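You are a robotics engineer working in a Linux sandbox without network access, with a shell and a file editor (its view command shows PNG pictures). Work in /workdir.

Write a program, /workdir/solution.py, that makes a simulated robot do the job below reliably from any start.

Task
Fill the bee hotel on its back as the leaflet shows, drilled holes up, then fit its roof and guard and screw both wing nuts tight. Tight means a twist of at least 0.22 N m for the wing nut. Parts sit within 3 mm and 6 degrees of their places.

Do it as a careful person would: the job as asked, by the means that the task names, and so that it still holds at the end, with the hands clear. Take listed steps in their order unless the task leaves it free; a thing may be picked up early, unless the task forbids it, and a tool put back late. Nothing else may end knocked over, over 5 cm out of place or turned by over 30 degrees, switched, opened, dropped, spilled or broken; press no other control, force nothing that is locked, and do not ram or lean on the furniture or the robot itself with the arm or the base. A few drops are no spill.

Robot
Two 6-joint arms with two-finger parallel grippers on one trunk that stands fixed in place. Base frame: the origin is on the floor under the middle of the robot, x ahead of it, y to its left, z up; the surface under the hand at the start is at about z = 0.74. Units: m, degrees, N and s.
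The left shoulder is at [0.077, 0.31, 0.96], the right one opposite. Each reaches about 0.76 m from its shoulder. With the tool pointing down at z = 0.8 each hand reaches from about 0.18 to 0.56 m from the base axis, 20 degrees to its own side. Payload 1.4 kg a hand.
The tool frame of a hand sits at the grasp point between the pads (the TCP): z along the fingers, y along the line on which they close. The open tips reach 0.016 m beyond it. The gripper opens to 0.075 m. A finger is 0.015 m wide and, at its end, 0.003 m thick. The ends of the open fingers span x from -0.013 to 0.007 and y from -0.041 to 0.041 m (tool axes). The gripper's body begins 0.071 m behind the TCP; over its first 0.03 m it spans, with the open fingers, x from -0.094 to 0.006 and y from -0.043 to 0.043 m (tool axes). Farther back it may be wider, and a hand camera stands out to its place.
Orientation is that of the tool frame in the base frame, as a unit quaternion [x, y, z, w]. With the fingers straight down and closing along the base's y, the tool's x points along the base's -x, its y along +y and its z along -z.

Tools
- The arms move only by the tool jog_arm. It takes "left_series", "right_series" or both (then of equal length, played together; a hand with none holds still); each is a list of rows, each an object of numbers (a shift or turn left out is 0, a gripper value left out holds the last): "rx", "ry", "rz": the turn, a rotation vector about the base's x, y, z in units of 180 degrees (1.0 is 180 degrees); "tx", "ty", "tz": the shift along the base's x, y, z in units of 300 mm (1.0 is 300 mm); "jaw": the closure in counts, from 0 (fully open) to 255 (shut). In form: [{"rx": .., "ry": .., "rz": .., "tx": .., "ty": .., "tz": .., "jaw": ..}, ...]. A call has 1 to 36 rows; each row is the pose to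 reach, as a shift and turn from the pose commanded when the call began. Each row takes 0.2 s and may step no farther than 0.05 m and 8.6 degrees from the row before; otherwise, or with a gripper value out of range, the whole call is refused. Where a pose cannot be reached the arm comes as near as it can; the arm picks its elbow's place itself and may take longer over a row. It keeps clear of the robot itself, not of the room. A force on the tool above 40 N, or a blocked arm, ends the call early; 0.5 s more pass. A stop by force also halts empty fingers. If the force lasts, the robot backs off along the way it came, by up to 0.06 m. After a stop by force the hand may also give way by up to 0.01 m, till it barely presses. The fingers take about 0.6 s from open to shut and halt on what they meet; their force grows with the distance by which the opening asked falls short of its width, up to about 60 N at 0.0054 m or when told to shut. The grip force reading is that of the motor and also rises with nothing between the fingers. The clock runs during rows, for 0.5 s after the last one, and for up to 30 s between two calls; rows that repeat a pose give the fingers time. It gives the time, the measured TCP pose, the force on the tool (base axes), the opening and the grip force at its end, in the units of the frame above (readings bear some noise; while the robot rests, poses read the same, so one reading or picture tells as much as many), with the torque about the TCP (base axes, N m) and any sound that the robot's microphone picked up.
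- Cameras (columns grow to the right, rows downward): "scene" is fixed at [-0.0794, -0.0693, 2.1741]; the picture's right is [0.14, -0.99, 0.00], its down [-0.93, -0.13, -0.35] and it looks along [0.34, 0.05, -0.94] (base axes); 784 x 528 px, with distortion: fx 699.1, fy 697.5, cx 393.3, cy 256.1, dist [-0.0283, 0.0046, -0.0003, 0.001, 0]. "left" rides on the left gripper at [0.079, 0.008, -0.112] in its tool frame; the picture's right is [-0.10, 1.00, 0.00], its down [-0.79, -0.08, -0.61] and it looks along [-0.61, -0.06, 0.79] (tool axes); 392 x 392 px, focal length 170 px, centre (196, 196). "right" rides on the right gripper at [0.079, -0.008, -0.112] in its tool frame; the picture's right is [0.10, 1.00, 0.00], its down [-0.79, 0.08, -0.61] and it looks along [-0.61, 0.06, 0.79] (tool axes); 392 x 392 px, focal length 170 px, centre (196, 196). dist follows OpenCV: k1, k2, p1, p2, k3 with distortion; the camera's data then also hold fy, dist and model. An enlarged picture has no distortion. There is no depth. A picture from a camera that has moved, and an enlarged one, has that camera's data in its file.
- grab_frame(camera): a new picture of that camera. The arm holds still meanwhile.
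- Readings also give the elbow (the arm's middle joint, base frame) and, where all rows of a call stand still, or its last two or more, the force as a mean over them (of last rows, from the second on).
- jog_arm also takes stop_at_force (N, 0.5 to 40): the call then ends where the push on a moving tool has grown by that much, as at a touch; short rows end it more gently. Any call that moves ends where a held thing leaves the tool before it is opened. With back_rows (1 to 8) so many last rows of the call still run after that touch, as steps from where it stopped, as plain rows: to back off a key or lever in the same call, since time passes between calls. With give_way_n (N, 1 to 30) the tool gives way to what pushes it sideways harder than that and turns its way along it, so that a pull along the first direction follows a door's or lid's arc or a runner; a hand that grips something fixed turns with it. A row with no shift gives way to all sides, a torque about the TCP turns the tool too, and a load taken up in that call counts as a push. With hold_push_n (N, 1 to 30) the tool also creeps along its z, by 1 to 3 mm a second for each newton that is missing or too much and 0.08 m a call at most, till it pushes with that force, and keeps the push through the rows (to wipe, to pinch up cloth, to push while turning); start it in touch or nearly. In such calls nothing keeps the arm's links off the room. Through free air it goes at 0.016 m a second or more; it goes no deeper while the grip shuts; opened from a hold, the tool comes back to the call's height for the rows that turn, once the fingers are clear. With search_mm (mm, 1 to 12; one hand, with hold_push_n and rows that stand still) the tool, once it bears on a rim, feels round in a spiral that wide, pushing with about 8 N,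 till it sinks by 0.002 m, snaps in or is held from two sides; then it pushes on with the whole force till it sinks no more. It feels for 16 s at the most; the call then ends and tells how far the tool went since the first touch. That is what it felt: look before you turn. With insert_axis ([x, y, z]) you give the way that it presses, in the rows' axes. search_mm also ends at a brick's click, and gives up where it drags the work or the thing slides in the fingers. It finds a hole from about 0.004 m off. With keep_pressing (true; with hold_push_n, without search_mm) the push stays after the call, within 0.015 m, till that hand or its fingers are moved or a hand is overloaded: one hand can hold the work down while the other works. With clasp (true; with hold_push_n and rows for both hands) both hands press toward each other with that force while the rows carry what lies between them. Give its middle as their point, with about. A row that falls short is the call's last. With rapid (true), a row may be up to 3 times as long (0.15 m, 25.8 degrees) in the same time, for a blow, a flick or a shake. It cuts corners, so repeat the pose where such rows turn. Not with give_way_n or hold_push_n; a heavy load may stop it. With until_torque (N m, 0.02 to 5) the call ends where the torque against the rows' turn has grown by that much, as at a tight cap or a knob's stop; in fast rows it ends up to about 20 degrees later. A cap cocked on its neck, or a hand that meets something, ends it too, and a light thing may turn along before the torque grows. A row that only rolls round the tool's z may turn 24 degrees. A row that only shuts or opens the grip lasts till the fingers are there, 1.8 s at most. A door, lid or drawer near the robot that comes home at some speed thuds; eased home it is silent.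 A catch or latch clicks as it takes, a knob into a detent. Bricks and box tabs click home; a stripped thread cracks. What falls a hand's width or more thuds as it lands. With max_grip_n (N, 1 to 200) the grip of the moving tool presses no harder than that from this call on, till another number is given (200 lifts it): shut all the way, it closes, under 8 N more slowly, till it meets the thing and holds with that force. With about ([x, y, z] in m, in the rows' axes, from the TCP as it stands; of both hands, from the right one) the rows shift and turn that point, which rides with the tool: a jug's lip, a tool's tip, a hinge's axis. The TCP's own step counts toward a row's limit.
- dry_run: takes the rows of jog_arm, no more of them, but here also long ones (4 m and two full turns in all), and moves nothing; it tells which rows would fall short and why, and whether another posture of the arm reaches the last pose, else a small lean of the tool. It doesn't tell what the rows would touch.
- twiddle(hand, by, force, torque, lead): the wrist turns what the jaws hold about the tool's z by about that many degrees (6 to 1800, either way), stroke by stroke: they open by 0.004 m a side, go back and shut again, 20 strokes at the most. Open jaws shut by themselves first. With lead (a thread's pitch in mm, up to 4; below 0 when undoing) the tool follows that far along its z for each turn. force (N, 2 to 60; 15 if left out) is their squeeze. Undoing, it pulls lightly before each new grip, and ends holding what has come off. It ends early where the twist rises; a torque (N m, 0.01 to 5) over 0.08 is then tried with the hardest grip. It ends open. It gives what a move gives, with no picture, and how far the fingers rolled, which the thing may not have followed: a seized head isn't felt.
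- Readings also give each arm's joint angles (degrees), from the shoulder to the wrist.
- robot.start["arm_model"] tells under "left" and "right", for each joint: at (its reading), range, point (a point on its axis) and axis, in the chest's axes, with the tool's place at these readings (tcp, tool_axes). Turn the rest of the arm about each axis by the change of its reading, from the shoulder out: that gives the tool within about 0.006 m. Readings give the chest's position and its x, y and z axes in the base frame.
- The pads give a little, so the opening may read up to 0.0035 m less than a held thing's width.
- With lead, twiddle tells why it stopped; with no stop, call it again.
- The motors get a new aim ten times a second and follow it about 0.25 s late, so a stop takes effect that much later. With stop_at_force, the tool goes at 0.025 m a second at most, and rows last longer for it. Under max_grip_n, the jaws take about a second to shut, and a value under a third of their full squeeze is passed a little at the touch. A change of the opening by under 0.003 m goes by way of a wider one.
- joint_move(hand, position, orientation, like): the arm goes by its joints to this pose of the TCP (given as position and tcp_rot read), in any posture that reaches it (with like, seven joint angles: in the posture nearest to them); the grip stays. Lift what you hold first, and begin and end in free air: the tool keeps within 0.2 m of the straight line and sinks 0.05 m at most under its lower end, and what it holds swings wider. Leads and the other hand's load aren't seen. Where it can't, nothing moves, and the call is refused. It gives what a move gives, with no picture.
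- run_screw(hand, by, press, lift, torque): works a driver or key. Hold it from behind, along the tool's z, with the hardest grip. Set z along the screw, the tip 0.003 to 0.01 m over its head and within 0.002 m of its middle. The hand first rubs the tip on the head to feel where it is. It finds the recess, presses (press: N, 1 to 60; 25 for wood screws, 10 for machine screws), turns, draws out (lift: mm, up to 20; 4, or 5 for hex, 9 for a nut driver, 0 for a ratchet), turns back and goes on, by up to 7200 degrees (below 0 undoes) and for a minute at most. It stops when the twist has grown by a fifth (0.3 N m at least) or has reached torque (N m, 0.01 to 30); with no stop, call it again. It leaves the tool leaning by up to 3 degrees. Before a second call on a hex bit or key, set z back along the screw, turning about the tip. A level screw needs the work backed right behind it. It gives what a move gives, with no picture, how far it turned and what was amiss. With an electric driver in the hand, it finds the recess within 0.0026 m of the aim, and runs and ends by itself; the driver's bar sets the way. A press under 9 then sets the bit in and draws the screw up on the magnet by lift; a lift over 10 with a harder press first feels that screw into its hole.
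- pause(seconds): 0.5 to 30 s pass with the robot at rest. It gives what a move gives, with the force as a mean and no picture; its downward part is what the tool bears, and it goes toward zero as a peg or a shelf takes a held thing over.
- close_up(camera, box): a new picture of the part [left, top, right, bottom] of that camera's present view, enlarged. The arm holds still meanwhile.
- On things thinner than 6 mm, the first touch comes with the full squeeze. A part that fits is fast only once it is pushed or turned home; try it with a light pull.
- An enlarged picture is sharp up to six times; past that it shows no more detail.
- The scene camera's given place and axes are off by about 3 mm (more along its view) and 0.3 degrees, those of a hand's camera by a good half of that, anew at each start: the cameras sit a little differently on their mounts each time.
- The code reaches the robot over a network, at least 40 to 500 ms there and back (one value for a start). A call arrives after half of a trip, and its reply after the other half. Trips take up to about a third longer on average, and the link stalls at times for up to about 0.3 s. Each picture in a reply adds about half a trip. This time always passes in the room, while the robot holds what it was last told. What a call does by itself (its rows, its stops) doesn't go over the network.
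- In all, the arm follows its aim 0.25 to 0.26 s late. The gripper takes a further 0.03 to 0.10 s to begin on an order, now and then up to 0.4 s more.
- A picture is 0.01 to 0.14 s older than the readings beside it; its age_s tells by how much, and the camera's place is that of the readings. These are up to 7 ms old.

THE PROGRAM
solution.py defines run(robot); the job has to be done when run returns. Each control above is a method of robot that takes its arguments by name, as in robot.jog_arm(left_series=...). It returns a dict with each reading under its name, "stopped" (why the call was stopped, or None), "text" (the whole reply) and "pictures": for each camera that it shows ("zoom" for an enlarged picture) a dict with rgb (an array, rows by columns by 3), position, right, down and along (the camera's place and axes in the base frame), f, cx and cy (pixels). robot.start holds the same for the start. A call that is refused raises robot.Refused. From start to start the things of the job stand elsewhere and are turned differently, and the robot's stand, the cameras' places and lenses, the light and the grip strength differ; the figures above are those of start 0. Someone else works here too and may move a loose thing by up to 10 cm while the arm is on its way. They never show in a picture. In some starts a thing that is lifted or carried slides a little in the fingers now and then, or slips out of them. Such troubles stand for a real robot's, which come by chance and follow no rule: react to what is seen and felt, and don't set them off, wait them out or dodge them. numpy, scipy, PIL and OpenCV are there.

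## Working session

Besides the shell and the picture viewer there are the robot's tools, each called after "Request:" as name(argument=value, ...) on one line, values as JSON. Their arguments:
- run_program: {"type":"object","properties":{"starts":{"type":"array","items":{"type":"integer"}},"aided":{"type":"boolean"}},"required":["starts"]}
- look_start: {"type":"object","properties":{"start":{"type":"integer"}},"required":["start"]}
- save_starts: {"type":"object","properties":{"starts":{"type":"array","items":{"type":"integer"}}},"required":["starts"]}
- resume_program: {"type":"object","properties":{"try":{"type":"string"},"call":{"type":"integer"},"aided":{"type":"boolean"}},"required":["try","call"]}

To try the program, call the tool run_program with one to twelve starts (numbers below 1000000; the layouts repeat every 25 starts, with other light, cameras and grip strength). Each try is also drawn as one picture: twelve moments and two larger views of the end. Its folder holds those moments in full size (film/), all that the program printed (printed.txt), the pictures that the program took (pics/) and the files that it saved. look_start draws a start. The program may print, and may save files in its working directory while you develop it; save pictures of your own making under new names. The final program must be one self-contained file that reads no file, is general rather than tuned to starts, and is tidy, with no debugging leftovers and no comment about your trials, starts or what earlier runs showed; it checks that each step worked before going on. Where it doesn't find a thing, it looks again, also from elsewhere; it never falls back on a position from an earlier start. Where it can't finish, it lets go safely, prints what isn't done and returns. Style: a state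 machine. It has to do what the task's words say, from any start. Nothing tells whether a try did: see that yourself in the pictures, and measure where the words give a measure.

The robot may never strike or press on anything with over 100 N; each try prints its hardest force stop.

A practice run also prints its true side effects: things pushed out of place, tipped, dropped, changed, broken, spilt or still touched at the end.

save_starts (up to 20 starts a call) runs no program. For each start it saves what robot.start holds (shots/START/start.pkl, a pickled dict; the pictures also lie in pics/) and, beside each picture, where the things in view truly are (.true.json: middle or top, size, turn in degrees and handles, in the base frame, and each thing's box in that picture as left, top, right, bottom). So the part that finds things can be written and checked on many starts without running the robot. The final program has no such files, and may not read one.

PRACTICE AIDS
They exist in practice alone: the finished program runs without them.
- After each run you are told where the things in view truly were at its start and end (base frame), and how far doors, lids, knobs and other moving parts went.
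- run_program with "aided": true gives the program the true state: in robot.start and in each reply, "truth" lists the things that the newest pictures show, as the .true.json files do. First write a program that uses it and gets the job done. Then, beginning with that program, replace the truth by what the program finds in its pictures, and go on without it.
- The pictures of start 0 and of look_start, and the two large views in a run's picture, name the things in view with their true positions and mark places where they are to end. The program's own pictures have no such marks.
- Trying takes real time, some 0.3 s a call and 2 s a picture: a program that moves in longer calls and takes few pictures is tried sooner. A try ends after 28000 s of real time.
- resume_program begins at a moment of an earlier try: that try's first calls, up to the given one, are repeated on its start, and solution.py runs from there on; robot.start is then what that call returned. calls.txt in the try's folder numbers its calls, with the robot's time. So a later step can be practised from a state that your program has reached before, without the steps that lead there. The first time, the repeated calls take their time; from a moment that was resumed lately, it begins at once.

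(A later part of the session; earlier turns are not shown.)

```bash
cd /workdir; cat src/planner.py src/world.py
```

```text
from world import *

HOVER, LOOK_HEIGHT = 0.04, 0.011
SPARE_GAPS, RELEASE_GAP = (0.022, 0.011), 0.009
REGRIP_COST, MISFIT_COST = 9.0, 2.0
SMALL = 0.035
COMPARTMENTS = [(a * 0.055, b * 0.045, 0) for a in (-1, 1) for b in (-1, 1)]
FEET = CASE.shape.spheres[CASE.shape.spheres[:, 2] < 0.02] + (0, 0, 0.001, 0)
EAVES = placed(ROOF_PLACE.T, ROOF.shape.spheres[ROOF.shape.spheres[:, 2] < 0.02])


class Goals:
    """Poses at which a thing may be let go, with what each costs and the things that lie in its way."""

    def __init__(self, poses, costs, place=None, blockers=None):
        self.poses, self.costs, self.place = np.array(poses).reshape(-1, 4, 4), np.array(costs, float), place
        self.blockers = blockers or [[]] * len(self.costs)

    def best(self, count, bias):
        chosen = cheapest(self.costs + bias, count)
        return Goals(self.poses[chosen], self.costs[chosen], self.place, [self.blockers[k] for k in chosen])


class Transfer:
    """One pick and one release. `frame` is the thing's own frame turned by a symmetry, `hand` the tool's pose in it."""

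    def __init__(self, arm, thing, grip, frame, hand, gap, release):
        self.arm, self.thing, self.grip, self.frame, self.hand, self.gap = arm, thing, grip, frame, hand, gap
        self.release, self.cost, self.blockers = release, release.cost, list(release.blockers)

    @property
    def T(self):
        return self.thing.T @ self.frame @ self.hand


class Release:
    """Where a held thing is to be let go: in its place, or on the table when that is None."""

    def __init__(self, cost=np.inf, T=None, place=None, gap=None, blockers=()):
        self.cost, self.T, self.place, self.gap, self.blockers = cost, T, place, gap, blockers


def way_out(hands):
    """The direction in which open fingers leave a thing: upward, along their pads."""
    closing = hands[..., :3, 1]
    up = Z - closing * closing[..., 2:]
    return up / np.linalg.norm(up, axis=-1, keepdims=True).clip(1e-6)


def lean_of(hands):
    return np.degrees(np.arccos(np.clip(-hands[..., 2, 2], -1, 1)))


def stretch(q):
    """The cost of a nearly straight elbow, with which the hand is least sure."""
    return excess(-np.nan_to_num(q[..., 2]), -44, 5)


def strain(arm, hands, lift, easy_lean, most_lean):
    """What each tool pose costs the arm, which also has to reach it lifted; infinite where it can't."""
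    cost, lean = np.full(hands.shape[:-2], np.inf), lean_of(hands)
    keep = lean < most_lean
    q = arm.joints(hands[keep])
    margin = np.minimum(joint_margin(q), joint_margin(arm.joints(shifted(hands[keep], lift * Z))))
    effort = excess(-margin, -14, 7) + stretch(q) + (q[:, 5] / 150) ** 2 + (lean[keep] / easy_lean) ** 2
    cost[keep] = np.where(margin > 2.5, effort, np.inf)
    return cost


def cheapest(costs, count):
    order = np.argsort(costs, axis=None)[:count]
    return order[np.isfinite(costs.ravel()[order])]


class Planner:
    """Chooses the arm, the grip and the goal for the next move of a thing."""

    def __init__(self, world, arms):
        self.world, self.arms, self.failures = world, arms, []
        self.settled = self.covered = None

    def shun(self, hand):
        """Make poses like this one, at which a step has failed, dearer."""
        self.failures.append(hand)

    def shunned(self, hands):
        cost = np.zeros(hands.shape[:-2])
        for failed in self.failures:
            near = np.linalg.norm(hands[..., :3, 3] - failed[:3, 3], axis=-1) < 0.025
            cost += 2.0 * near * ((hands[..., :3, :3] * failed[:3, :3]).sum((-1, -2)) > 2.85)
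        return cost

    def vacancy(self, place, *but):
        """What the room costs a part in its place, and the loose things that would first have to go."""
        seat = shifted(self.world.one(CASE).T @ place.T, 0.003 * Z)
        others = [other for other in self.world.without(*but, *self.world.hotel()) if other.kind is not TRUNK]
        cost, blockers = self.world.crowding(seat[None], place.kind.shape.spheres, others, roomy=0.004)
        return cost[0], [other for other in blockers[0] if other.kind not in FIXED]

    def insertions(self, thing, place):
        seat, (cost, blockers) = self.world.one(CASE).T @ place.T, self.vacancy(place, thing)
        poses = [shifted(seat, height * Z) @ same for height in place.releases for same in place.turns]
        heights = np.array(place.releases)
        costs = np.repeat(cost + 60 * heights + excess(heights, place.catches[-1] - 0.0035, 0.002), len(place.turns))
        return Goals(poses, costs, place, [blockers] * len(poses))

    def rests(self, arm, thing):
        """Ways to set a thing down: upright, or if need be lying with its top toward the arm."""
        kind, poses, costs = thing.kind, [], []
        tilts = (0, -12, 12, -22, 22) if kind is NUT else (0,)
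        standing = [(turn(X, tilt), range(0, 360, 15), REGRIP_COST + abs(tilt) / 15) for tilt in tilts]
        lying = [(R @ same, None, 2.5 * REGRIP_COST) for R, _, _ in kind.postures[1:] for same in (UPRIGHT, turn(Z, 180))]
        for postures in (standing, lying):
            radius = max((np.linalg.norm(((kind.shape.corners - kind.shape.middle) @ R.T)[:, :2], axis=1).max()
                          for R, _, _ in postures), default=0)
            for spot, spot_cost in self.world.spots(arm, thing, min(radius, SMALL), 6 if radius < SMALL else 40) if postures else ():
                for R, yaws, cost in postures:
                    facing = heading(ARM_BASE[arm.side] - spot) - heading(R[:, 2])
                    for yaw in yaws or facing + np.arange(-45, 46, 15):
                        poses.append(kind.resting(turn(Z, yaw) @ R, *spot))
                        costs.append(cost + spot_cost)
        goals = Goals(poses, costs)
        if poses and kind.shape.radius > 1.5 * SMALL:
            others = self.world.without(thing)
            room = gaps(shifted(goals.poses, 0.003 * Z), kind.shape.spheres, others + self.world.reserved)
            room[:, :len(others)] += FAR_OFF * np.array([other.kind in GROUND for other in others]) * (room[:, :len(others)] > 0)
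            goals.costs += np.where(room.min(1) > 0.006, REGRIP_COST + excess(-room.min(1), -0.02, 0.008), np.inf)
        return goals

    def pick_costs(self, arm, thing):
        """The tool poses for each grip, symmetry and skew, and what each costs before looking at the room."""
        kind = thing.kind
        hands = thing.T @ kind.symmetries[:, None] @ np.array([grip.skewed for grip in kind.grips])[:, None]
        costs = strain(arm, hands, 0.03, 35, 80) + (SKEWS / 9) ** 2 + (SKEWS != 0) + self.shunned(hands)
        return hands, costs + np.array([grip.cost for grip in kind.grips])[:, None, None]

    def roof_costs(self, poses):
        """For each pose of the case, the strain of bringing the roof there; it is too large to be set down on the way."""
        best = np.full(len(poses), 30.0 * len(self.world.loose(ROOF)))
        for roof in self.world.loose(ROOF):
            for arm in self.arms:
                picks = self.pick_costs(arm, roof)[1].min((1, 2))
                usable = cheapest(picks, 60)
                hands = poses[:, None] @ ROOF_PLACE.T @ np.array([grip.T for grip in ROOF.grips])[usable]
                costs = picks[usable] + strain(arm, hands, ROOF_PLACE.entry + LOOK_HEIGHT + 0.015, 15, 30)
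                best = np.minimum(best, costs.min(1, initial=np.inf))
        return best

    def overhang(self, poses, spheres):
        """How far the spheres reach over the table's front edge at each pose."""
        return TABLE_FRONT - carried(inv(self.world.one(BENCH).T) @ poses, spheres[:, :3])[..., 0].min(-1)

    def footing(self, poses, outline):
        """What the room costs the case at each pose, and the small things that would first have to go.

        The outline has to keep clear of the large things."""
        others = self.world.without(*self.world.hotel())
        large = [other for other in others if other.kind in (*GROUND, LEAFLET, ROOF, GUARD)]
        small = [other for other in others if other not in large and other.kind not in FIXED]
        costs, blockers = [], []
        for part in np.array_split(poses, len(poses) // 100 + 1) if len(poses) else ():
            firm, soft = gaps(part, outline, large).min(1), gaps(part, FEET, small, 0.05)
            costs += list(np.where(firm > 0.004, excess(-firm, -0.02, 0.009), np.inf)
                          + np.where(soft < 0.015, 6.0, excess(-soft, -0.05, 0.025)).sum(1))
            blockers += [[small[k] for k in np.flatnonzero(row)] for row in soft < 0.015]
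        return np.array(costs), blockers

    def site_goals(self, poses):
        """How well the case would stand at the poses for the rest of the job."""
        def farthest(side, points):
            return np.linalg.norm(carried(poses, points)[..., :2] - ARM_BASE[side][:2], axis=-1).max(-1)

        cost = excess(farthest("left", COMPARTMENTS), 0.46, 0.04) + excess(farthest("right", COMPARTMENTS), 0.48, 0.06)
        cost += excess(farthest("right", [(0, 0.125, 0)]), 0.47, 0.04)
        for stud in (vec(STUD_X, 0, 0), vec(-STUD_X, 0, 0)):
            cost += excess(np.minimum(*(farthest(side, [stud]) for side in ARM_BASE)), 0.43, 0.015)
        cost += excess(self.overhang(poses, FEET), -0.025, 0.012) + excess(self.overhang(poses, EAVES), -0.005, 0.02)
        room, blockers = self.footing(poses, np.vstack([FEET, EAVES]))
        roof = np.concatenate([self.roof_costs(part) for part in np.array_split(poses, len(poses) // 100 + 1)])
        return Goals(poses, cost + room + roof, None, blockers)

    def sites(self):
        """The best poses for the case in the lane between the tray and the parts board."""
        case, bench = self.world.one(CASE), self.world.one(BENCH)
        lane = [(x, y, 0) for x in np.arange(-0.11, 0.03, 0.015) for y in np.arange(-0.345, -0.23, 0.015)]
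        turns = np.array([turn(Z, heading(bench.T[:, 0]) + yaw) for yaw in range(0, 360, 30)])
        poses = np.array([pose(R, (*point[:2], TABLE)) for R in turns for point in apply(bench.T, lane)])
        return self.site_goals(poses).best(60, 1 - poses[:, :3, 0] @ case.T[:3, 0])

    def refuges(self):
        """Free poses near the case that keep it off the balls in `covered`, where something has to be got at."""
        case, steps = self.world.one(CASE), np.arange(-0.16, 0.161, 0.016)
        poses = np.array([pose(turn(Z, heading(case.T[:, 0]) + yaw), (*(case.T[:2, 3] + (x, y)), TABLE))
                          for x in steps for y in steps for yaw in (0, -30, 30, -60, 60)])
        beyond = np.abs((self.covered[:, :3] - poses[:, None, :3, 3]) @ poses[:, :3, :3]) - CASE.shape.half
        poses = poses[(beyond.max(2) > self.covered[:, 3]).all(1) & (self.overhang(poses, FEET) < -0.01)]
        room, blockers = self.footing(poses, FEET)
        return Goals(poses, room, None, blockers).best(60, 30 * np.linalg.norm(poses[:, :3, 3] - case.T[:3, 3], axis=1))

    def better_sites(self):
        """The sites to which the case should be moved; None if it may stay, which holds until it is found elsewhere.

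        A tilted case has something under its raised side."""
        case = self.world.one(CASE)
        if case.tilted:
            sole = placed(case.T, FEET * (1, 1, 0, 0))
            self.covered = sole[sole[:, 2] > TABLE + 0.6 * (sole[:, 2].max() - TABLE)] + (0, 0, 0, 0.01)
        if self.covered is not None:
            return self.refuges()
        if self.settled is None or norm(difference(case.T, self.settled) * np.repeat([1, 0.1], 3)) > 0.02:
            sites, bother = self.sites(), 4 if self.world.hotel() == [case] else 15
            if sites.costs.min(initial=np.inf) + bother < self.site_goals(case.T[None]).costs[0]:
                return sites
            self.settled = case.T
        return None

    def goal_strain(self, arm, goals, hand):
        """The cost of each goal for a thing held with the tool at `hand` in its frame, before looking at the room."""
        hands = goals.poses @ hand
        costs = goals.costs + self.shunned(hands)
        if arm.load is not None:
            costs += (3 - (hands[:, :3, :3] * arm.T[:3, :3]).sum((1, 2))) / 8
            costs += 0 if goals.place is None else MISFIT_COST * arm.load.misfits
        if goals.place is None:
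            return costs + strain(arm, hands, HOVER, 35, 70)
        return costs + strain(arm, hands, goals.place.entry + LOOK_HEIGHT, 15, 33)

    def release(self, arm, thing, hand, width, options):
        """The best of the goals for a thing held with the tool at `hand` in its frame."""
        best = Release()
        others = self.world.without(*self.world.hotel()) if thing.kind is CASE else self.world.without(thing)
        for goals in options:
            costs = self.goal_strain(arm, goals, hand)
            chosen = cheapest(costs, 100)
            if len(chosen) and costs[chosen[0]] < best.cost:
                gap = min(width + (RELEASE_GAP if goals.place else SPARE_GAPS[0]), FULL_GAP)
                crowding, blockers = self.world.crowding(goals.poses[chosen] @ hand, arm.spheres(gap), others,
                                                         roomy=0.005 if goals.place else ROOMY)
                if arm.load is not None:
                    crowding[[bool(goals.blockers[k] + row) for k, row in zip(chosen, blockers)]] = np.inf
                k = np.argmin(costs[chosen] + crowding)
                if costs[chosen[k]] + crowding[k] < best.cost:
                    best = Release(costs[chosen[k]] + crowding[k], goals.poses[chosen[k]], goals.place, gap,
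                                   goals.blockers[chosen[k]] + blockers[k])
        return best

    def transfer(self, arm, thing, options, limit):
        """The cheapest pick and release by this arm, if there is one under the limit."""
        kind, best = thing.kind, None
        hands, picks = self.pick_costs(arm, thing)
        bounds = picks.min((1, 2))
        for k in np.flatnonzero(bounds < limit):
            bounds[k] += min(self.goal_strain(arm, goals, kind.grips[k].T).min(initial=np.inf) for goals in options)
        for k in np.argsort(bounds):
            if bounds[k] >= limit:
                break
            grip, chosen = kind.grips[k], cheapest(picks[k], 60)
            release = self.release(arm, thing, grip.T, grip.width, options)
            for gap in sorted({min(grip.width + spare, FULL_GAP) for spare in SPARE_GAPS}, reverse=True):
                if release.cost + picks[k].min() >= limit:
                    break
                crowding, blockers = self.world.crowding(hands[k].reshape(-1, 4, 4)[chosen], arm.spheres(gap), self.world.without(), thing)
                costs = picks[k].ravel()[chosen] + crowding + release.cost
                j = np.argmin(costs)
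                if costs[j] < limit:
                    same, skew = divmod(chosen[j], len(SKEWS))
                    best = Transfer(arm, thing, grip, kind.symmetries[same], grip.skewed[skew], gap, release)
                    best.cost = limit = costs[j]
                    best.blockers += blockers[j]
        return best

    def options(self, arm, thing, place, sites):
        """The goals for a thing: its place, if that is due, and spots on the table; for the case, its sites."""
        if thing.kind is CASE:
            return [sites]
        return ([self.insertions(thing, place)] if place else []) + [self.rests(arm, thing)]

    def best(self, things, place=None, sites=None):
        """The cheapest transfer of any of the things, by either arm."""
        best = None
        pairs = [(norm((thing.middle - ARM_BASE[arm.side])[:2]), thing, arm) for thing in things for arm in self.arms]
        pairs = sorted((entry for entry in pairs if entry[0] < 0.79), key=lambda entry: abs(entry[0] - 0.35))
        for direct in (True, False) if place else (False,):
            for _, thing, arm in pairs:
                limit = best.cost if best else 200.0
                if direct or limit > REGRIP_COST + 2:
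                    options = [self.insertions(thing, place)] if direct else self.options(arm, thing, None, sites)
                    best = self.transfer(arm, thing, options, limit) or best
        return best
from find import *
from arm import *
import collections

TOUCHING, ROOMY, FAR_OFF = 0.002, 0.012, 0.03
BLOCKER_COST = 15.0
UNSEEN_TOP = TABLE + 0.078
PROBE, SEATED = 0.008, 0.003


def gaps(poses, spheres, bodies, most=FAR_OFF):
    """For each pose of the spheres, their least distance to each body, up to `most`."""
    centres = carried(poses, spheres[:, :3]).reshape(-1, 3)
    radii = np.tile(spheres[:, 3], len(poses))
    low, high, reach = centres.min(0), centres.max(0), most + spheres[:, 3].max()
    found = np.full((len(poses), len(bodies)), most)
    for k, body in enumerate(bodies):
        if norm(body.middle - body.middle.clip(low, high)) < body.shape.radius + reach:
            local = body.local(centres)
            near = np.flatnonzero((np.abs(local - body.shape.middle) - body.shape.half).max(1) < radii + most)
            for part in np.array_split(near, len(near) // 8000 + 1) if len(near) else ():
                np.minimum.at(found[:, k], part // len(spheres), body.shape.distance(local[part]) - radii[part])
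    return found


def lowest(poses, spheres):
    return (carried(poses, spheres[:, :3])[..., 2] - spheres[:, 3]).min(-1)


class World:
    """All that is known of the table: the things on it and the room between them."""

    def __init__(self):
        self.things = [Thing(TRUNK, np.eye(4))]
        self.in_hand, self.reserved = [], []

    def one(self, kind):
        return next((thing for thing in self.things if thing.kind is kind), None)

    def loose(self, kind):
        return [thing for thing in self.things if thing.kind is kind and thing.seat is None]

    def hotel(self):
        """The case and the parts fitted to it."""
        return [thing for thing in self.things if thing.kind is CASE or thing.seat is not None]

    def landmark(self):
        """The piece by which the hotel is seen best."""
        return next((part for part in self.hotel() if part.kind is GUARD), self.one(CASE))

    def missing(self, wanted):
        return wanted - collections.Counter(thing.kind for thing in self.things if thing.seat is None)

    def offset(self, body, place):
        """How far the body's middle is from where it would be in this place, along the place's axes."""
        return apply(inv(self.one(CASE).T @ place.T), body.middle) - body.shape.middle

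    def occupant(self, place):
        """The loose thing that has got into this place already; a nut need only be on its stud."""
        for thing in self.loose(place.kind):
            x, y, z = self.offset(thing, place)
            upright = (abs(thing.T[2, 2]) if thing.kind in PIPES else thing.T[2, 2]) > 0.9
            near = math.hypot(x, y) < (0.01 if thing.kind is LOG else 0.004)
            if upright and near and abs(z) < (place.entry if thing.kind is NUT else SEATED):
                return thing
        return None

    def without(self, *things):
        """What stands on the table, but for these things."""
        return [thing for thing in self.things if thing not in things and thing not in self.in_hand]

    def known(self, *but):
        return self.without(self.one(TRUNK), *but)

    def solids(self, *but):
        """The things that can hide others."""
        return [thing for thing in self.known(*but) if thing.kind not in GROUND]

    def take(self, thing):
        self.in_hand = self.hotel() if thing.kind is CASE else [thing]

    def put(self, thing, T):
        self.in_hand = []
        self.move(thing, T)

    def fit(self, thing, seat):
        thing.seat = seat
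        self.put(thing, self.one(CASE).T @ seat)

    def forget(self, thing):
        self.in_hand, thing.seat = [], None
        self.things = self.without(thing)

    def reserve(self, site):
        """Keep the room free that the case and its roof take at this pose."""
        self.reserved = [Body(CASE.shape, site), Body(ROOF.shape, site @ ROOF_PLACE.T)]

    def move(self, thing, T):
        """Note a thing's new pose; the parts of the hotel go together."""
        case = self.one(CASE)
        if thing.seat is not None:
            thing, T = case, T @ inv(thing.seat)
        thing.T = T
        for part in self.things:
            if part.seat is not None:
                part.T = case.T @ part.seat

    def crowding(self, poses, spheres, others, target=None, roomy=ROOMY):
        """What it costs to be at each pose among the others, and which loose ones would first have to go.

        The thing to be gripped may be approached very closely, and the table and the tray may be grazed."""
        room = np.column_stack([gaps(poses, spheres, others, roomy), lowest(poses, spheres) - TABLE])
        room += TOUCHING * np.array([2 * (other.kind in GROUND) + (other is target) for other in others] + [2])
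        stays = np.array([other.kind in (*FIXED, CASE) or other.seat is not None or other is target for other in others] + [True])
        blocked = room < TOUCHING
        cost = excess(-room.clip(TOUCHING), -roomy, 0.45 * roomy).sum(1) + BLOCKER_COST * blocked.sum(1)
        cost[(blocked & stays).any(1)] = np.inf
        return cost, [[others[k] for k in np.flatnonzero(row)] for row in blocked[:, :-1]]

    def spots(self, arm, thing, radius, count):
        """Level, free places in easy reach of the arm where a thing of this radius can be set down, with their costs."""
        x, y = np.meshgrid(np.arange(0.2, 0.64, 0.012), np.arange(-0.72, 0.72, 0.012))
        points = np.stack([x.ravel(), y.ravel(), np.full(x.size, TABLE)], 1)
        away = np.linalg.norm((points - ARM_BASE[arm.side])[:, :2], axis=1)
        x, y, _ = self.one(BENCH).local(points).T
        keep = (np.abs(away - 0.41) < 0.17) & (np.minimum(x - TABLE_FRONT, np.minimum(TABLE_LEFT - y, y - TABLE_RIGHT)) > radius + 0.03)
        points, cost = points[keep], excess(np.abs(away[keep] - 0.37), 0.03, 0.05)
        ground = [other for other in self.things if other.kind in GROUND]
        for slab in ground:
            points[(np.abs(slab.local(points)[:, :2]) < np.subtract(TRAY_HALF, radius + PROBE)).all(1), 2] = TRAY
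        steps = np.linspace(-radius, radius, round(radius / PROBE) + 2)
        disc = np.array([(a, b, PROBE + 0.001, PROBE) for a in steps for b in steps if math.hypot(a, b) < radius + PROBE])
        poses = shifted(np.eye(4), points)
        cost[gaps(poses, disc, ground, 0.001).min(1) < 0] = np.inf
        others = [other for other in self.solids(thing) if other.seat is None] + self.reserved
        room = gaps(poses, vec(0, 0, 0.01, radius)[None], others, 0.07).min(1)
        cost += np.where(room > 0.015, excess(-room, -0.07, 0.025), np.inf)
        found = []
        while len(found) < count and np.isfinite(cost).any():
            best = np.argmin(cost)
            found.append((points[best], cost[best]))
            cost[np.linalg.norm(points - points[best], axis=1) < 0.045] = np.inf
        return found

    def route(self, arm, goal, gap=None, more=()):
        """Corners of a way for the arm to these joint angles: up, across above everything, and down. None if there is none."""
        if joint_margin(goal) < -1:
            return None
        spheres, others = arm.outline(max(arm.gap, gap or 0)), [*self.without(), *more]
        level = TABLE + 0.03 if self.one(CASE) in self.in_hand else UNSEEN_TOP
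        middle = arm.station(0.3, -MIRROR[arm.side] * heading(arm.tool((arm.q + goal) / 2)[:3, 3] - ARM_BASE[arm.side]), 20, 1.12)
        for height in level + np.arange(0.008, 0.16, 0.015):
            up, down = rise(arm, arm.q, spheres, height), rise(arm, goal, spheres, height)[::-1]
            for detour in ([], [middle]):
                poses = np.array([arm.tool(q) for q in joint_steps([up[-1], *detour, down[0]])])
                room = gaps(poses, spheres, others)
                needed = [min(0.018, room[0, k] - 0.002, room[-1, k] - 0.002) if other.kind in (*FIXED, WRIST) else 0.018
                          for k, other in enumerate(others)]
                if lowest(poses, spheres).min() > level and (room > needed).all():
                    return up[1:] + detour + down
        return None


def rise(arm, q, spheres, height):
    """Joint angles from q straight up till the spheres are above the height; the hand leans out where it has to."""
    corners, T = [q], arm.tool(q)
    across = cross(unit((T[:3, 3] - ARM_BASE[arm.side]) * (1, 1, 0)), Z)
    while lowest(T, spheres) < height - 0.001:
        T = shifted(T, min(0.025, height - lowest(T, spheres)) * Z)
        poses = np.array([turned(T, turn(across, lean), T[:3, 3]) for lean in range(0, 25, 3)])
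        reached = np.flatnonzero(joint_margin(arm.joints(poses)) > 1.5)
        if not len(reached):
            break
        T = poses[reached[0]]
        corners.append(arm.joints(T))
    return corners
```

```bash
cd /workdir; cat src/scout.py
```

```text
from calib import *
from planner import *

PARK, STILL = (0.22, 60, 0, 1.12), 6
CASE_STATIONS = [(0.32, -35, 5, 1.08), (0.34, -25, 20, 1.1), (0.28, -50, 12, 1.1)]
CALIBRATION_VIEWS = [(0.27, 15, -25, -60), (0.3, 35, -20, 45), (0.26, 10, 0, 0), (0.32, 40, 0, 0), (0.3, 35, 20, -45),
                     (0.27, 15, 25, 60)]
SURVEY_STATIONS = ([(0.15, azimuth, 10, 1.09) for azimuth in (40, 5, -30, -62)]
                   + [(0.31, azimuth, 10, 1.07) for azimuth in (-50, -20, 10, 35)]
                   + [(0.39, azimuth, 27, 1.04) for azimuth in (15, -10, -35)])
TILES = [(0, 0, 196, 196), (98, 0, 294, 196), (196, 0, 392, 196)]
SIGHTS = np.array([Z] + [turn(Z, way) @ turn(Y, slant) @ Z for slant in (18, 35, 50) for way in range(0, 360, 30)])
HOTEL_LEVELS = tuple(TABLE + vec(FLOOR, PEG_TOP, RIM - 0.001, RIM + GUARD_PLATE))
PLAUSIBLE = 0.5


class Crew:
    """The two arms, of which one works while the other is parked, or comes over as a helper to look."""

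    def __init__(self, robot, world):
        self.world, self.arms = world, [Arm(robot, side) for side in ARM_BASE]
        self.active = self.helper = None

    def idle(self):
        return next(arm for arm in self.arms if arm is not self.active)

    def busy(self):
        """The working hand and its load, as things in the other arm's way."""
        return [Thing(WRIST, self.active.T), *(Thing(self.active.load.thing.kind, body.T) for body in self.active.held())]

    def send(self, arm, q, rest=0, gap=None):
        arm.sync(sum(each.stops for each in self.arms))
        way = self.world.route(arm, q, gap, self.busy() if arm is self.helper else ())
        if way is None:
            raise Setback("there is no free way for the arm")
        arm.travel(way, rest, gap)

    def summon(self, q):
        self.helper = self.idle()
        self.send(self.helper, q, STILL)

    def dismiss(self):
        if self.helper is not None:
            self.send(self.helper, self.helper.station(*PARK))
        self.helper = None

    def nearest(self, point):
        return min(self.arms, key=lambda arm: norm(point - ARM_BASE[arm.side]) - 0.05 * (arm is self.active))

    def go(self, arm, q, rest=0, gap=None):
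        self.dismiss()
        if self.active is not arm:
            self.park()
        self.active = arm
        self.send(arm, q, rest, gap)

    def park(self):
        if self.active is not None:
            self.go(self.active, self.active.station(*PARK))
        self.active = None


def viewpoints(world, arm, body, distance, count, axis=None, more=()):
    """Joint angles from which the camera sees the body well, each from another side; the first looks along the axis."""
    azimuth = heading(body.middle - ARM_BASE[arm.side])
    turns = np.array([turn(turn(Z, azimuth) @ X, side) @ tool_axes(azimuth, lean, roll)
                      for lean in range(0, 61, 10) for side in (-25, 0, 25) for roll in (-50, 0, 50)])
    right, down, along = np.moveaxis(-SIGHTS @ turns @ arm.camera[:3, :3], -1, 0)
    which, sight = np.nonzero((np.abs(right) < 0.45 * along) & (np.abs(down + 0.58 * along) < 0.22 * along))
    which, sight, further = np.tile(which, 4), np.tile(sight, 4), np.repeat([0, 0.04, 0.09, 0.16], len(which))
    eyes = body.middle + SIGHTS[sight] * (distance + further)[:, None]
    hands = shifted(np.array([pose(R) for R in turns])[which], eyes - turns[which] @ arm.camera[:3, 3])
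    q, probes = arm.joints(hands), apply(body.T, some(body.shape.points, 24))
    others = [other for other in (*world.solids(), *more) if other is not body]
    hidden = np.array([np.any([other.hides(body.middle + distance * way, probes, 0) for other in others
                               if norm(other.middle - body.middle) < other.shape.radius + 0.1] or [probes[:, 0] < 0], 0).mean()
                       for way in SIGHTS])
    cost = 14 * further + 5 * hidden[sight] + excess(-joint_margin(q), -10, 6) + np.abs(q - arm.q).max(1) / 90
    cost[(joint_margin(q) < 3) | (lowest(hands, arm.spheres()) < UNSEEN_TOP + 0.012)] = np.inf
    usable = np.flatnonzero(np.isfinite(cost))
    if len(usable):
        cost[usable[gaps(hands[usable], arm.spheres()[::3], [*world.without(), *more]).min(1) < 0.025]] = np.inf
    chosen, wish = [], 0 if axis is None else 12 * (1 - np.abs(SIGHTS[sight] @ axis))
    while len(chosen) < count and np.isfinite(cost).any():
        best = np.argmin(cost + (0 if chosen else wish))
        if more and world.route(arm, q[best], more=more) is None:
            cost[sight == sight[best]] = np.inf
            continue
        chosen.append(q[best])
        cost += 40 * (SIGHTS[sight] @ SIGHTS[sight[best]] - math.cos(math.radians(36))).clip(0)
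    return chosen


def case_in(view, expected=()):
    """The empty case, wherever the picture shows it in the middle of the table; the arm may still be uncalibrated."""
    def fitted(guess):
        prior = spread(0.02, 0.012, 3, 5)
        return fit_edges([view], CASE.shape, guess, prior, 0.004, start=fit_edges([view], CASE.shape, guess, prior, 0.009).T)

    suggested = Finder([view], vec(0.15, -0.35), vec(0.8, 0.35), 0.004).suggestions(CASE, [], 4)
    guesses = [*expected, *(T @ pose(turn(Z, yaw)) for _, T in suggested for yaw in range(0, 360, 90))]
    best = Fit(CASE.shape, np.eye(4))
    for _ in range(3):
        best = max([best, *map(fitted, guesses)], key=lambda fit: fit.quality)
        if best.quality > 0.76:
            break
        guesses = [best.T @ pose(turn(Z, yaw), 0.014 * way) for yaw in (0, 180) for way in (0 * X, X, -X, Y, -Y, Z, -Z)]
    return fit_edges([view], CASE.shape, best.T, spread(0.02, 0.02, 5, 5), 0.002)


def shows_holes(view, thing, height):
    """Whether the thing's end face at this height has small dark spots."""
    x, y = np.meshgrid(*[np.arange(-0.025, 0.025, 0.001)] * 2)
    pixels = view.project(apply(thing.T, np.stack([x, y, 0 * x + height], -1))).astype(np.float32)
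    face = cv2.remap(view.rgb.mean(2).astype(np.float32), pixels, None, cv2.INTER_LINEAR) + 3
    inside = thing.shape.distance(np.stack([x.ravel(), y.ravel(), np.full(x.size, LENGTH / 2)], 1)) < -0.003
    return (face < 0.7 * cv2.morphologyEx(face, cv2.MORPH_CLOSE, np.ones((11, 11)))).ravel()[inside].mean() > 0.04


class Scout:
    """Takes the pictures and keeps the world up to date with them."""

    def __init__(self, crew):
        self.crew, self.world, self.surveys, self.dismissed = crew, crew.world, 0, []

    def sightings(self, arm):
        for station in CASE_STATIONS:
            self.crew.go(arm, arm.station(*station), STILL)
            first = case_in(arm.look())
            if first.quality > PLAUSIBLE:
                break
        else:
            raise Setback("the case is not in sight")
        found, case = [], Body(CASE.shape, first.T)
        for aspect in CALIBRATION_VIEWS:
            q = viewpoint(arm, case.middle, *aspect)
            if q is not None:
                self.crew.go(arm, q, STILL)
                view = arm.look(case.middle, 0.3)
                fit = case_in(view, [case.T])
                if fit.quality > 0.68:
                    found.append(Sighting(arm, view, fit))
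                    case.T = calibrate(found)[0]
        return found

    def calibrate(self):
        """Learn both arms' errors from pictures of the case."""
        found = [sighting for arm in self.crew.arms for sighting in self.sightings(arm)]
        found = max(([s for s in found if s.case[:3, 0] @ one.case[:3, 0] > 0.97] for one in found), key=len, default=[])
        case, misfits = calibrate(found) if found else (None, [])
        if any(sum(s.arm is arm and misfit < 2.5 for s, misfit in zip(found, misfits)) < 4 for arm in self.crew.arms):
            raise Setback("the pictures of the case disagree")
        self.world.things.append(Thing(CASE, case))

    def survey(self, wanted):
        """Look over the whole table, each time from other places, and find the fixtures and the loose things anew."""
        world, views = self.world, []
        self.dismissed = self.dismissed if self.surveys % 2 else []
        change = vec(0.02, 7, 0, -0.015) * (0, 1, -1)[self.surveys % 3]
        self.surveys += 1
        for arm in sorted(self.crew.arms, key=lambda arm: arm is not self.crew.active):
            for station in SURVEY_STATIONS:
                self.crew.go(arm, arm.station(*(station + change)), STILL, FULL_GAP)
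                views += [arm.crop(tile) for tile in TILES]
        finder = Finder(views)
        kept = FIXED if len(world.hotel()) > 1 else (TRUNK,)
        world.things = [thing for thing in world.things if thing.kind in kept] + world.hotel()
        self.find_hotel(finder)
        for kind in (BENCH, LEAFLET, BOARD):
            if world.one(kind) is None:
                found = finder.sole(kind, world.known())
                if found is None or found.quality < 0.25:
                    raise Setback(f"the {kind.name} is not in sight")
                world.things += [found, Thing(COUNTER, levelled(found.T, TABLE))] if kind is BENCH else [found]
        self.gather(finder, wanted)

    def gather(self, finder, wanted):
        """Add the missing things that the pictures show on the table or the hotel, then look closely at other specks."""
        world, middle = self.world, self.world.one(CASE).middle[:2]
        self.add(finder, wanted)
        if world.missing(wanted) and len(world.hotel()) > 1:
            self.add(Finder(finder.views, middle - 0.13, middle + 0.13), wanted, HOTEL_LEVELS)
        looks = 2 + sum(world.missing(wanted).values())
        for point in finder.specks(world.known()) if world.missing(wanted) else ():
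            explained = any(thing.distance(point[None])[0] < 0.0085 for thing in world.known())
            explained |= any(norm((point - speck)[:2]) < 0.015 for speck in self.dismissed)
            if looks and world.missing(wanted) and not explained:
                looks, count = looks - 1, len(world.things)
                self.add(self.pictures(self.crew.nearest(point), Body(NUT.shape, pose(p=point)), 3, 0.13), wanted)
                self.dismissed += [point] * (len(world.things) == count)

    def add(self, finder, wanted, supports=(TABLE, TRAY)):
        """Add what the pictures show of the things that are still missing."""
        world = self.world
        for kind in (GUARD, ROOF):
            found = finder.sole(kind, world.known(), 8) if world.missing(wanted)[kind] and TABLE in supports else None
            if found is not None and found.quality > 0.4:
                world.things.append(found)
        small = {kind: count for kind, count in world.missing(wanted).items() if kind not in (GUARD, ROOF)}
        world.things += finder.small(small, world.known(), supports)

    def pictures(self, arm, body, count, size, axis=None):
        views = []
        for q in viewpoints(self.world, arm, body, 0.165 + 0.4 * size, count, axis):
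            self.crew.go(arm, q, STILL)
            views.append(arm.look(body.middle, size))
        return Finder(views, body.middle[:2] - size / 2, body.middle[:2] + size / 2)

    def search(self, body, wanted):
        """Look for the missing things around the place where one was last."""
        self.gather(self.pictures(self.crew.nearest(body.middle), body, 4, 2 * body.shape.radius + 0.25), wanted)

    def inspect(self, arm, thing):
        """Look closely at a loose thing, and at which end is drilled; False if it isn't there."""
        axis = thing.T[:3, 2].copy()
        finder = self.pictures(arm, thing, 2, 2 * thing.shape.radius + 0.05, axis if abs(axis[2]) < 0.5 else None)
        found = finder.again(thing, self.world.known(thing))
        if found.quality < PLAUSIBLE:
            return False
        thing.T = found.T
        if thing.kind in DRILLED:
            facing = [unit(view.eye - thing.middle) @ thing.T[:3, 2] for view in finder.views]
            k = np.argmax(np.abs(facing))
            if abs(facing[k]) < 0.35:
                raise Setback(f"no end of the {thing.kind.name} was in view")
            if shows_holes(finder.views[k], thing, LENGTH * (facing[k] > 0)) != (facing[k] > 0):
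                thing.T = thing.T @ END_OVER_END
        return True

    def find_hotel(self, finder):
        landmark = self.world.landmark()
        found = finder.again(landmark, self.world.known(*self.world.hotel()), self.world.hotel())
        if found.quality > 0.4:
            self.world.move(landmark, found.T)
        return found.quality > 0.4

    def search_hotel(self, arm):
        if not self.find_hotel(self.pictures(arm, self.world.landmark(), 3, 0.45)):
            raise Setback("the case is not in sight")

    def glance(self, arm, thing):
        """Correct a loose thing's pose from where the hand is; False if it isn't there."""
        view, others = arm.look(thing.middle, 2 * thing.shape.radius + 0.03), self.world.solids(thing)
        prior = spread(0.005, 0.0012, 0.8, 4, pivot=thing.middle - thing.T[:3, 3])
        fit = fit_edges([view], thing.shape, thing.T, prior, 0.002, others, sweep(view, thing, others, 0.008))
        if fit.quality > PLAUSIBLE:
            self.world.move(thing, fit.T)
        return fit.quality > PLAUSIBLE

    def hotel_in(self, view, more):
        landmark = self.world.landmark()
        guess = Body(landmark.shape, landmark.T if landmark.tilted else levelled(landmark.T, landmark.support))
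        others, prior = self.world.solids(landmark) + more, spread(0.008, 0.003, 0.6, 2)

        def fitted(start):
            rough = fit_edges([view], guess.shape, guess.T, prior, 0.004, others, start)
            return fit_edges([view], guess.shape, guess.T, prior, 0.002, others, rough.T)

        return max(fitted(guess.T), fitted(sweep(view, guess, others, 0.012)), key=lambda fit: fit.quality)

    def see_hotel(self, arm):
        """Correct the hotel's pose from where the hand is; False if it isn't there."""
        landmark = self.world.landmark()
        fit = self.hotel_in(arm.look(landmark.middle, 0.25), arm.held())
        if fit.quality > PLAUSIBLE:
            self.world.move(landmark, fit.T)
        return fit.quality > PLAUSIBLE

    def side_views(self, arm):
        """The other arm's picture of the load over the hotel, if it gets one. The hotel in it tells where it was taken."""
        crew, landmark, busy = self.crew, self.world.landmark(), self.crew.busy()
        helper, views = crew.idle(), []
        for q in viewpoints(self.world, helper, busy[-1], 0.25, 1, arm.T[:3, 1], busy):
            try:
                crew.summon(q)
            except Setback as trouble:
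                print(f"no view from the side: {trouble}")
                break
            view = helper.look((landmark.middle + 2 * busy[-1].middle) / 3, 0.26)
            fit = self.hotel_in(view, [arm.body, busy[-1]])
            view.T = landmark.T @ inv(fit.T) @ view.T
            views += [view] * (fit.quality > PLAUSIBLE)
        crew.dismiss()
        return views

    def see_load(self, arm, beside=()):
        """Measure how the load lies in the fingers; True if it has slid.

        The hand's own camera sees a slide poorly: without a view from the side it has to fit clearly better."""
        load, body = arm.load, arm.held()[0]
        views, others = [arm.look(body.middle, 2.3 * body.shape.radius + 0.01), *beside], self.world.solids() + [arm.body]
        pivot, slack = -arm.T[:3, :3] @ load.gripped[:3, 3], [0] + [0.001] * len(beside)

        def fitted(hold, give):
            skew = 0.6 * len(views)
            prior = spread((0.001 * give, 0.0015), 0.001 * give, (skew, 0.7 * give * len(views)), skew, arm.T[:3, :3], pivot)
            fit = fit_edges(views, body.shape, arm.T @ hold, prior, 0.002 + 0.001 * give, others, slack=slack)
            return fit_edges(views, body.shape, arm.T @ hold, prior, 0.0015, others, fit.T, slack)

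        down = arm.T[:3, :3].T @ -Z * (1, 0, 1)
        holds = [load.gripped @ pose(turn(Z, spin)) for spin in (0, -11, 11, -22, 22)[:5 if load.thing.kind is NUT else 1]]
        fits = [fitted(hold, 1) for hold in holds]
        k = np.argmax([fit.quality - 0.06 * bool(k) for k, fit in enumerate(fits)])
        still = fits[k]
        slid = max((fitted(pose(turn(Y, tilt), depth * down) @ holds[k], 3) for depth in (0, 0.005, 0.01)
                    for tilt in (0, -7, 7, -14, 14)[:5 if beside else 3]), key=lambda fit: fit.quality)
        margin = 0.01 if beside else 0.2 if load.thing.kind in DIVIDERS else 0.07
        best = slid if slid.quality > max(still.quality + margin, PLAUSIBLE) else still
        load.T = inv(arm.T) @ best.T
        if beside and best.quality > PLAUSIBLE:
            load.gripped = load.T
        return best is slid

    def see_part(self, view, part):
        """The best match for a fitted part at or above its seat; a nut may be at any turn, and cocked on its stud."""
        others, reach = self.world.solids(part), 0.003 if part.kind is LOG else 0.002

        def worth(fit):
            return fit.quality - 4 * abs(fit.middle[2] - part.middle[2])

        def best(steps, turns, prior, way=Z):
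            starts = [shifted(part.T, step * way) @ turned(np.eye(4), R, part.shape.middle) for step in steps for R in turns]
            return max((fit_edges([view], part.shape, start, prior, reach, others) for start in starts), key=worth)

        if part.kind is not NUT:
            found = [best((0, 0.005, 0.01, 0.015, 0.02, 0.026), [UPRIGHT], spread(0.001, 0.003, 1.5, 1))]
            if part.kind is LOG:
                along = self.world.one(CASE).T[:3, 0]
                found.append(best(np.linspace(-0.006, 0.006, 5), [UPRIGHT], spread(0.003, 0.0005, 0.3, 1), along))
            return max(found, key=worth)
        spins = [turn(Z, spin) for spin in range(0, 180, 15)]
        found = best((0.001, 0.005, 0.009, 0.013), spins, spread(0.001, 0.003, 1.5, 8))
        if found.quality < 0.55:
            tilts = [spin @ turn(axis, 20) for spin in spins for axis in (X, -X, Y, -Y)]
            cocked = best((0.005, 0.009), tilts, spread(0.0015, 0.003, 5, 8))
            found = cocked if cocked.quality > found.quality + 0.08 else found
        return found

    def see_hooked(self, views, pipe):
        """The best match for a pipe that has caught on top of its peg and leans away from there."""
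        peg, others = vec(*pipe.middle[:2], TABLE + PEG_TOP), self.world.solids(pipe)

        def fitted(start, reach):
            prior = spread(0.005, 0.004, 8, 1, pivot=peg - start[:3, 3])
            return fit_edges(views, pipe.shape, start, prior, reach, others, slack=reach / 4)

        rough = [fitted(pose(turn(turn(Z, way) @ X, tilt), peg - depth * Z), 0.007)
                 for tilt, depth in ((12, 0.002), (24, 0.003), (36, 0.005), (48, 0.002)) for way in range(0, 360, 20)]
        rough.sort(key=lambda fit: -fit.quality)
        return max((fitted(fitted(fit.T, 0.007).T, 0.003) for fit in rough[:8]), key=lambda fit: fit.quality)

    def check_seat(self, arm, part, highest):
        """A fitted part as it is seen, None if it isn't. Other sides are looked at unless it is plainly down."""
        def down(fit):
            return fit.middle[2] - part.middle[2] <= highest

        found, views, least = [], [], 0.9 * PLAUSIBLE
        arm.play([arm.aim] * 3)
        near = self.see_hotel(arm)
        if not near:
            self.search_hotel(arm)
        for q in [None] * near + viewpoints(self.world, arm, part, 0.2 + part.shape.radius, 3 - near):
            if q is not None:
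                self.crew.go(arm, q, STILL)
                before = part.T
                if not self.see_hotel(arm):
                    continue
                for earlier in (*views, *found):
                    earlier.T = part.T @ inv(before) @ earlier.T
            views.append(arm.look(part.middle, 2.3 * part.shape.radius + (0.02 if q is None else 0.04)))
            found.append(self.see_part(views[-1], part))
            if found[-1].quality > (least if part.kind is NUT else 0.6) and down(found[-1]):
                return found[-1]
        if part.kind in PIPES and views:
            found.append(self.see_hooked(views, part))
        found = [fit for fit in found if fit.quality > least]
        return max(found, key=lambda fit: fit.quality + 0.1 * down(fit), default=None)
```

```bash
cd /workdir; cat src/handle.py
```

```text
from scout import *

SHAKE_ROOM, STEP, PAST, PRESS = 0.012, 0.022, 0.004, 0.007
SEARCH_BEARING, SEARCHES = 1.3, ((0.005, 1, 11), (0.007, 8, 1), (0.0075, 1, 11), (0.01, 1, -11))
NESTLE_WAY = ((-5, -1, 3), (-5, -3, 0), (11, -7, -1), (9, -6, -11))
LIGHT_GRIP, LOG_GAP, DIAGONAL = 5, 0.061, 37
NUT_GRIP, NUT_GAP, NUT_HOVER = 0.019, 0.046, 0.038
PITCH, THREAD, ON_STUD = 0.001, 0.006, 0.012
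SEAT_TWIST, FINAL_TWIST, TIGHT = 0.15, 0.7, 0.42


class Handler:
    """The moves by which things are picked up, fitted, set down and screwed."""

    def __init__(self, crew, scout):
        self.crew, self.world, self.scout = crew, crew.world, scout

    def hover(self, arm, T, thing, gap):
        """A pose above the grip at T from which the open fingers can slide onto the thing."""
        spheres = arm.spheres(gap)
        lift = thing.corners[:, 2].max() + SHAKE_ROOM - lowest(T, spheres[spheres[:, 2] > 0])
        ways = [(share, (1 - share) * way_out(T) - share * T[:3, 2]) for share in (0, 0.4, 0.8)]
        options = [(share + 60 * abs(more), shifted(T, way / way[2] * (lift + more)))
                   for share, way in ways for more in (0, 0.01, 0.02, -0.008)]
        poses = np.array([hand for _, hand in options])
        costs = self.world.crowding(poses, spheres, self.world.without(), thing)[0] + [cost for cost, _ in options]
        costs += np.where(joint_margin(arm.joints(poses)) > 1.5, 0.3 * stretch(arm.joints(poses)), np.inf)
        if not np.isfinite(costs).any():
            raise Setback(f"the {thing.kind.name} can't be approached")
        return poses[np.argmin(costs)]

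    def approach(self, transfer):
        """Bring the open fingers around the thing; False if it is no longer there."""
        arm, thing = transfer.arm, transfer.thing
        for _ in range(3):
            planned = transfer.T
            above = self.hover(arm, planned, thing, transfer.gap)
            if norm(difference(above, arm.T)) > 0.05 or arm is not self.crew.active or abs(arm.gap - transfer.gap) > 0.002:
                self.crew.go(arm, arm.joints(above), gap=transfer.gap)
            arm.settle(above, 0.003)
            if not self.scout.glance(arm, thing):
                return False
            if norm((transfer.T - planned)[:3, 3]) < 0.004:
                break
        arm.glide(transfer.T @ inv(planned) @ above, transfer.T, 0.045)
        return True

    def grasp(self, transfer):
        """Shut the fingers and lift the thing clear of its pegs. A skewed pinch is light until the thing is free to turn."""
        arm, thing, grip = transfer.arm, transfer.thing, transfer.grip
        skewed = not np.allclose(transfer.hand, grip.T)
        arm.shut(LIGHT_GRIP + 6 * thing.kind.weight if skewed else thing.kind.squeeze)
        if not -0.0045 < arm.gap - grip.width < (0.016 if skewed else 0.003):
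            raise Setback(f"the fingers missed the {thing.kind.name}")
        miss = difference(inv(arm.T) @ thing.T @ transfer.frame, inv(transfer.hand))
        spin = turn(Y, math.degrees(miss[4]))
        point = apply(inv(arm.T) @ thing.T @ transfer.frame, transfer.hand[:3, 3]) * (1, 0, 1)
        self.world.take(thing)
        arm.take(Load(thing, pose(spin, point) @ inv(grip.T), grip.width))
        arm.glide(arm.T, shifted(arm.T, 0.028 * Z), 0.03 if skewed else 0.05, rest=False)
        if skewed:
            arm.shut(thing.kind.squeeze)

    def let_go(self, arm, gap, lift, seat=None):
        """Hand the weight over, open without springing aside, and draw the fingers off."""
        thing, arm.load.weight = arm.load.thing, 0.0
        arm.push(0)
        if seat is None:
            self.world.put(thing, arm.held()[0].T)
        else:
            self.world.fit(thing, seat)
        self.withdraw(arm, gap, lift)

    @staticmethod
    def withdraw(arm, gap, lift=NUT_HOVER):
        arm.open(gap)
        arm.glide(arm.T, shifted(arm.T, lift * way_out(arm.T)), 0.05, rest=False)

    @staticmethod
    def nestle(arm, T, side):
        """Tip the roof so that one corner of its tongue leads, and slide that corner into its groove."""
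        roof = T @ arm.load.T
        tipped = turned(T, turn(roof[:3, 1], 4 * side), apply(roof, TONGUE_FOOT * Z))
        back, down, home, deep = (shifted(tipped, roof[:3, :3] @ vec(side * x, y, z) / 1000) for x, y, z in NESTLE_WAY)
        arm.glide(T, back, 0.015, rest=False)
        legs = ((back, down, 3), (down, home, 16), (home, deep, 8))
        arm.play(arm.led([back] + [between(A, B, (k + 1) / rows) for A, B, rows in legs for k in range(rows)], 1.0))

    def lower(self, arm, place, line, top, goal):
        """Lower the load along a line of tool poses, feeling for the way in where it catches; False if it stays stuck."""
        def height():
            return goal + (arm.T - line(goal))[2, 3]

        level, searches, stuck = top, 0, top
        bottom = goal - PAST * (len(place.releases) == 1)
        while level > goal + 0.0005:
            mark = max([bottom, level - STEP] + [catch - PRESS for catch in place.catches if catch - PRESS < level - 0.001])
            arm.glide(line(min(level, height())), line(mark), 0.025, rest=False)
            if any(mark < catch and 0.002 < catch - height() < 0.0065 for catch in place.catches):
                arm.glide(line(mark), line(mark - PAST), 0.025, rest=False)
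                mark -= PAST
            caught = any(mark < catch and -0.003 < catch - height() < 0.005 for catch in place.catches)
            searches *= height() > stuck - 0.0045
            if not caught and height() < max(mark + PRESS, goal + 0.003):
                level = mark
            elif searches and height() < min(goal + 0.012, place.catches[-1] - 0.005):
                break
            elif searches < len(SEARCHES):
                level = stuck = height()
                if place.kind is ROOF and level < place.catches[-1] + 0.003 and searches < 2:
                    self.nestle(arm, line(level), (1, -1)[searches])
                else:
                    arm.wiggle(line(level), SEARCH_BEARING, *SEARCHES[searches])
                searches += 1
            else:
                arm.push(0)
                arm.glide(arm.T, line(top), 0.03, rest=False)
                return False
        return True

    def insert(self, arm, release):
        """Steer the load over its place by sight and lower it; False if it or the case has moved and a new plan is due."""
        place, load, case = release.place, arm.load, self.world.one(CASE)
        top = place.entry + LOOK_HEIGHT
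        goal = apply(inv(case.T) @ release.T, load.thing.shape.middle)[2] - apply(place.T, load.thing.shape.middle)[2]
        seat = shifted(inv(case.T) @ release.T, -goal * Z)

        def line(height):
            return case.T @ shifted(seat, height * Z) @ inv(load.T)

        planned = line(top)
        high = max(height for height in top + vec(0, 0.01, 0.02) if height == top or joint_margin(arm.joints(line(height))) > 2)
        self.crew.go(arm, arm.joints(line(high)), STILL)
        foot = load.thing.shape.corners[load.thing.shape.corners[:, 2] < 0.005]
        for attempt in range(3):
            if not self.scout.see_hotel(arm):
                self.scout.search_hotel(arm)
                return False
            if not attempt or self.scout.see_load(arm):
                self.scout.see_load(arm, self.scout.side_views(arm))
            change = difference(line(top), planned)
            if norm(change[:3]) > 0.015 or norm(change[3:]) > 0.07:
                return False
            error = np.linalg.norm((apply(arm.T @ load.T, foot) - apply(case.T @ seat, foot))[:, :2], axis=1).max()
            if attempt and error < 0.8 * place.play or attempt == 2:
                break
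            arm.settle(line(top), 0.01, 1)
        if not self.lower(arm, place, line, top, goal):
            load.misfits += 1
            raise Setback(f"the {place.kind.name} did not go in")
        self.let_go(arm, release.gap, min(0.045, top - goal + 0.02), seat)
        return True

    def set_down(self, arm, release):
        """Set the load down on the table; False if it has moved in the fingers and a new plan is due."""
        load, planned = arm.load, release.T @ inv(arm.load.T)
        self.crew.go(arm, arm.joints(shifted(planned, (HOVER - 0.005) * Z)))
        arm.settle(shifted(planned, (HOVER - 0.01) * Z), 0.004)
        self.scout.see_load(arm)
        goal = release.T @ inv(load.T)
        if norm(difference(goal, planned)[3:]) > 0.12 or joint_margin(arm.joints(goal)) < 1:
            return False
        arm.glide(shifted(goal, (HOVER - 0.01) * Z), shifted(goal, -PAST * Z), 0.025)
        self.let_go(arm, release.gap, HOVER - 0.005)
        self.world.move(load.thing, shifted(release.T, (load.thing.T - release.T)[:3, 3] * (1, 1, 0)))
        return True

    def centre(self, log, offset):
        """Pinch the log across the diagonal of its compartment along which it lies off; that draws it to the middle."""
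        case, top = self.world.one(CASE), log.seat[:3, 3] + (LENGTH + 0.004) * Z
        way = 90 + math.copysign(DIAGONAL, offset[0] * offset[1])
        grips = np.array([pose(tool_axes(way + back, slant), top) for back in (0, 180) for slant in (-10, 0, 10)])
        costs = np.array([strain(arm, case.T @ grips, HOVER, 15, 33) for arm in self.crew.arms])
        which, k = np.unravel_index(np.argmin(costs), costs.shape)
        arm, grip, above = self.crew.arms[which], grips[k], shifted(grips[k], 0.03 * Z)
        self.crew.go(arm, arm.joints(case.T @ above), gap=LOG_GAP)
        for _ in range(2):
            arm.settle(case.T @ above, 0.002)
            if not self.scout.see_hotel(arm):
                raise Setback("the case has been moved")
        arm.glide(case.T @ above, case.T @ grip, 0.015, rest=False)
        arm.shut(LIGHT_GRIP)
        arm.push(0)
        self.withdraw(arm, 0.055)

    def tighten(self, arm):
        """Press the hotel down and twist with the wrist; True once the nut holds against it, False if it turns on."""
        clockwise = MIRROR[arm.side]
        arm.shut(60)
        arm.push(8)
        for count in range(25):
            arm.push(15, FINAL_TWIST)
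            twist = clockwise * (arm.aim - arm.sag - arm.q)[5] * STIFFNESS[5]
            if twist > TIGHT or clockwise * arm.q[5] > 100 or count > 5 and twist < SEAT_TWIST:
                break
        arm.push(8)
        arm.push(0)
        return twist > TIGHT

    def screw(self, nut):
        """Run a nut down its stud by half turns, then tighten it; False if it isn't on the stud."""
        arm = min(self.crew.arms, key=lambda arm: norm((nut.middle - ARM_BASE[arm.side])[:2]))

        def hand(roll, height):
            return pose(tool_axes(heading(nut.middle - ARM_BASE[arm.side]), 0, -roll), nut.T[:3, 3] + (NUT_GRIP + height) * Z)

        def rolled(start, end, height, step):
            return arm.led([hand(roll, height) for roll in np.linspace(start, end, math.ceil(abs(end - start) / step) + 1)])

        self.crew.go(arm, arm.joints(hand(0, NUT_HOVER)), STILL // 2, NUT_GAP)
        seen = self.scout.check_seat(arm, nut, ON_STUD)
        if seen is None:
            return False
        height = float(np.clip((seen.T - nut.T)[2, 3], 0, ON_STUD))
        roll = wrap(heading(nut.middle - ARM_BASE[arm.side]) - heading(seen.T[:, 0]) + 12, 180) - 12
        if norm(difference(hand(0, NUT_HOVER), arm.T)) > 0.05:
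            self.crew.go(arm, arm.joints(hand(roll, NUT_HOVER)))
        arm.settle(hand(roll, NUT_HOVER), 0.002)
        if not self.scout.see_hotel(arm):
            raise Setback("the case has been moved")
        arm.glide(hand(roll, NUT_HOVER), hand(roll, height), 0.04)
        height = min(height, THREAD)
        for _ in range(22):
            arm.shut(NUT.squeeze)
            if abs(arm.gap - 0.0135) > 0.003:
                self.withdraw(arm, NUT_GAP)
                return False
            end = 90
            if not arm.play(rolled(roll, end, height - 0.003, 7.5), until_torque=SEAT_TWIST):
                if self.tighten(arm):
                    self.withdraw(arm, 0.03)
                    return True
                end = wrap(heading(nut.middle - ARM_BASE[arm.side]) - heading(-arm.T[:, 0]))
            height, roll = max(height - PITCH * (end - roll) / 360, 0), end - 180 if end > 75 else end
            arm.open(NUT_GAP)
            if roll != end:
                arm.play(rolled(end, roll, height + 0.001, 20), rapid=True)
                arm.play([arm.aim] * 2)
        raise Setback("the wing nut does not get tight")
```

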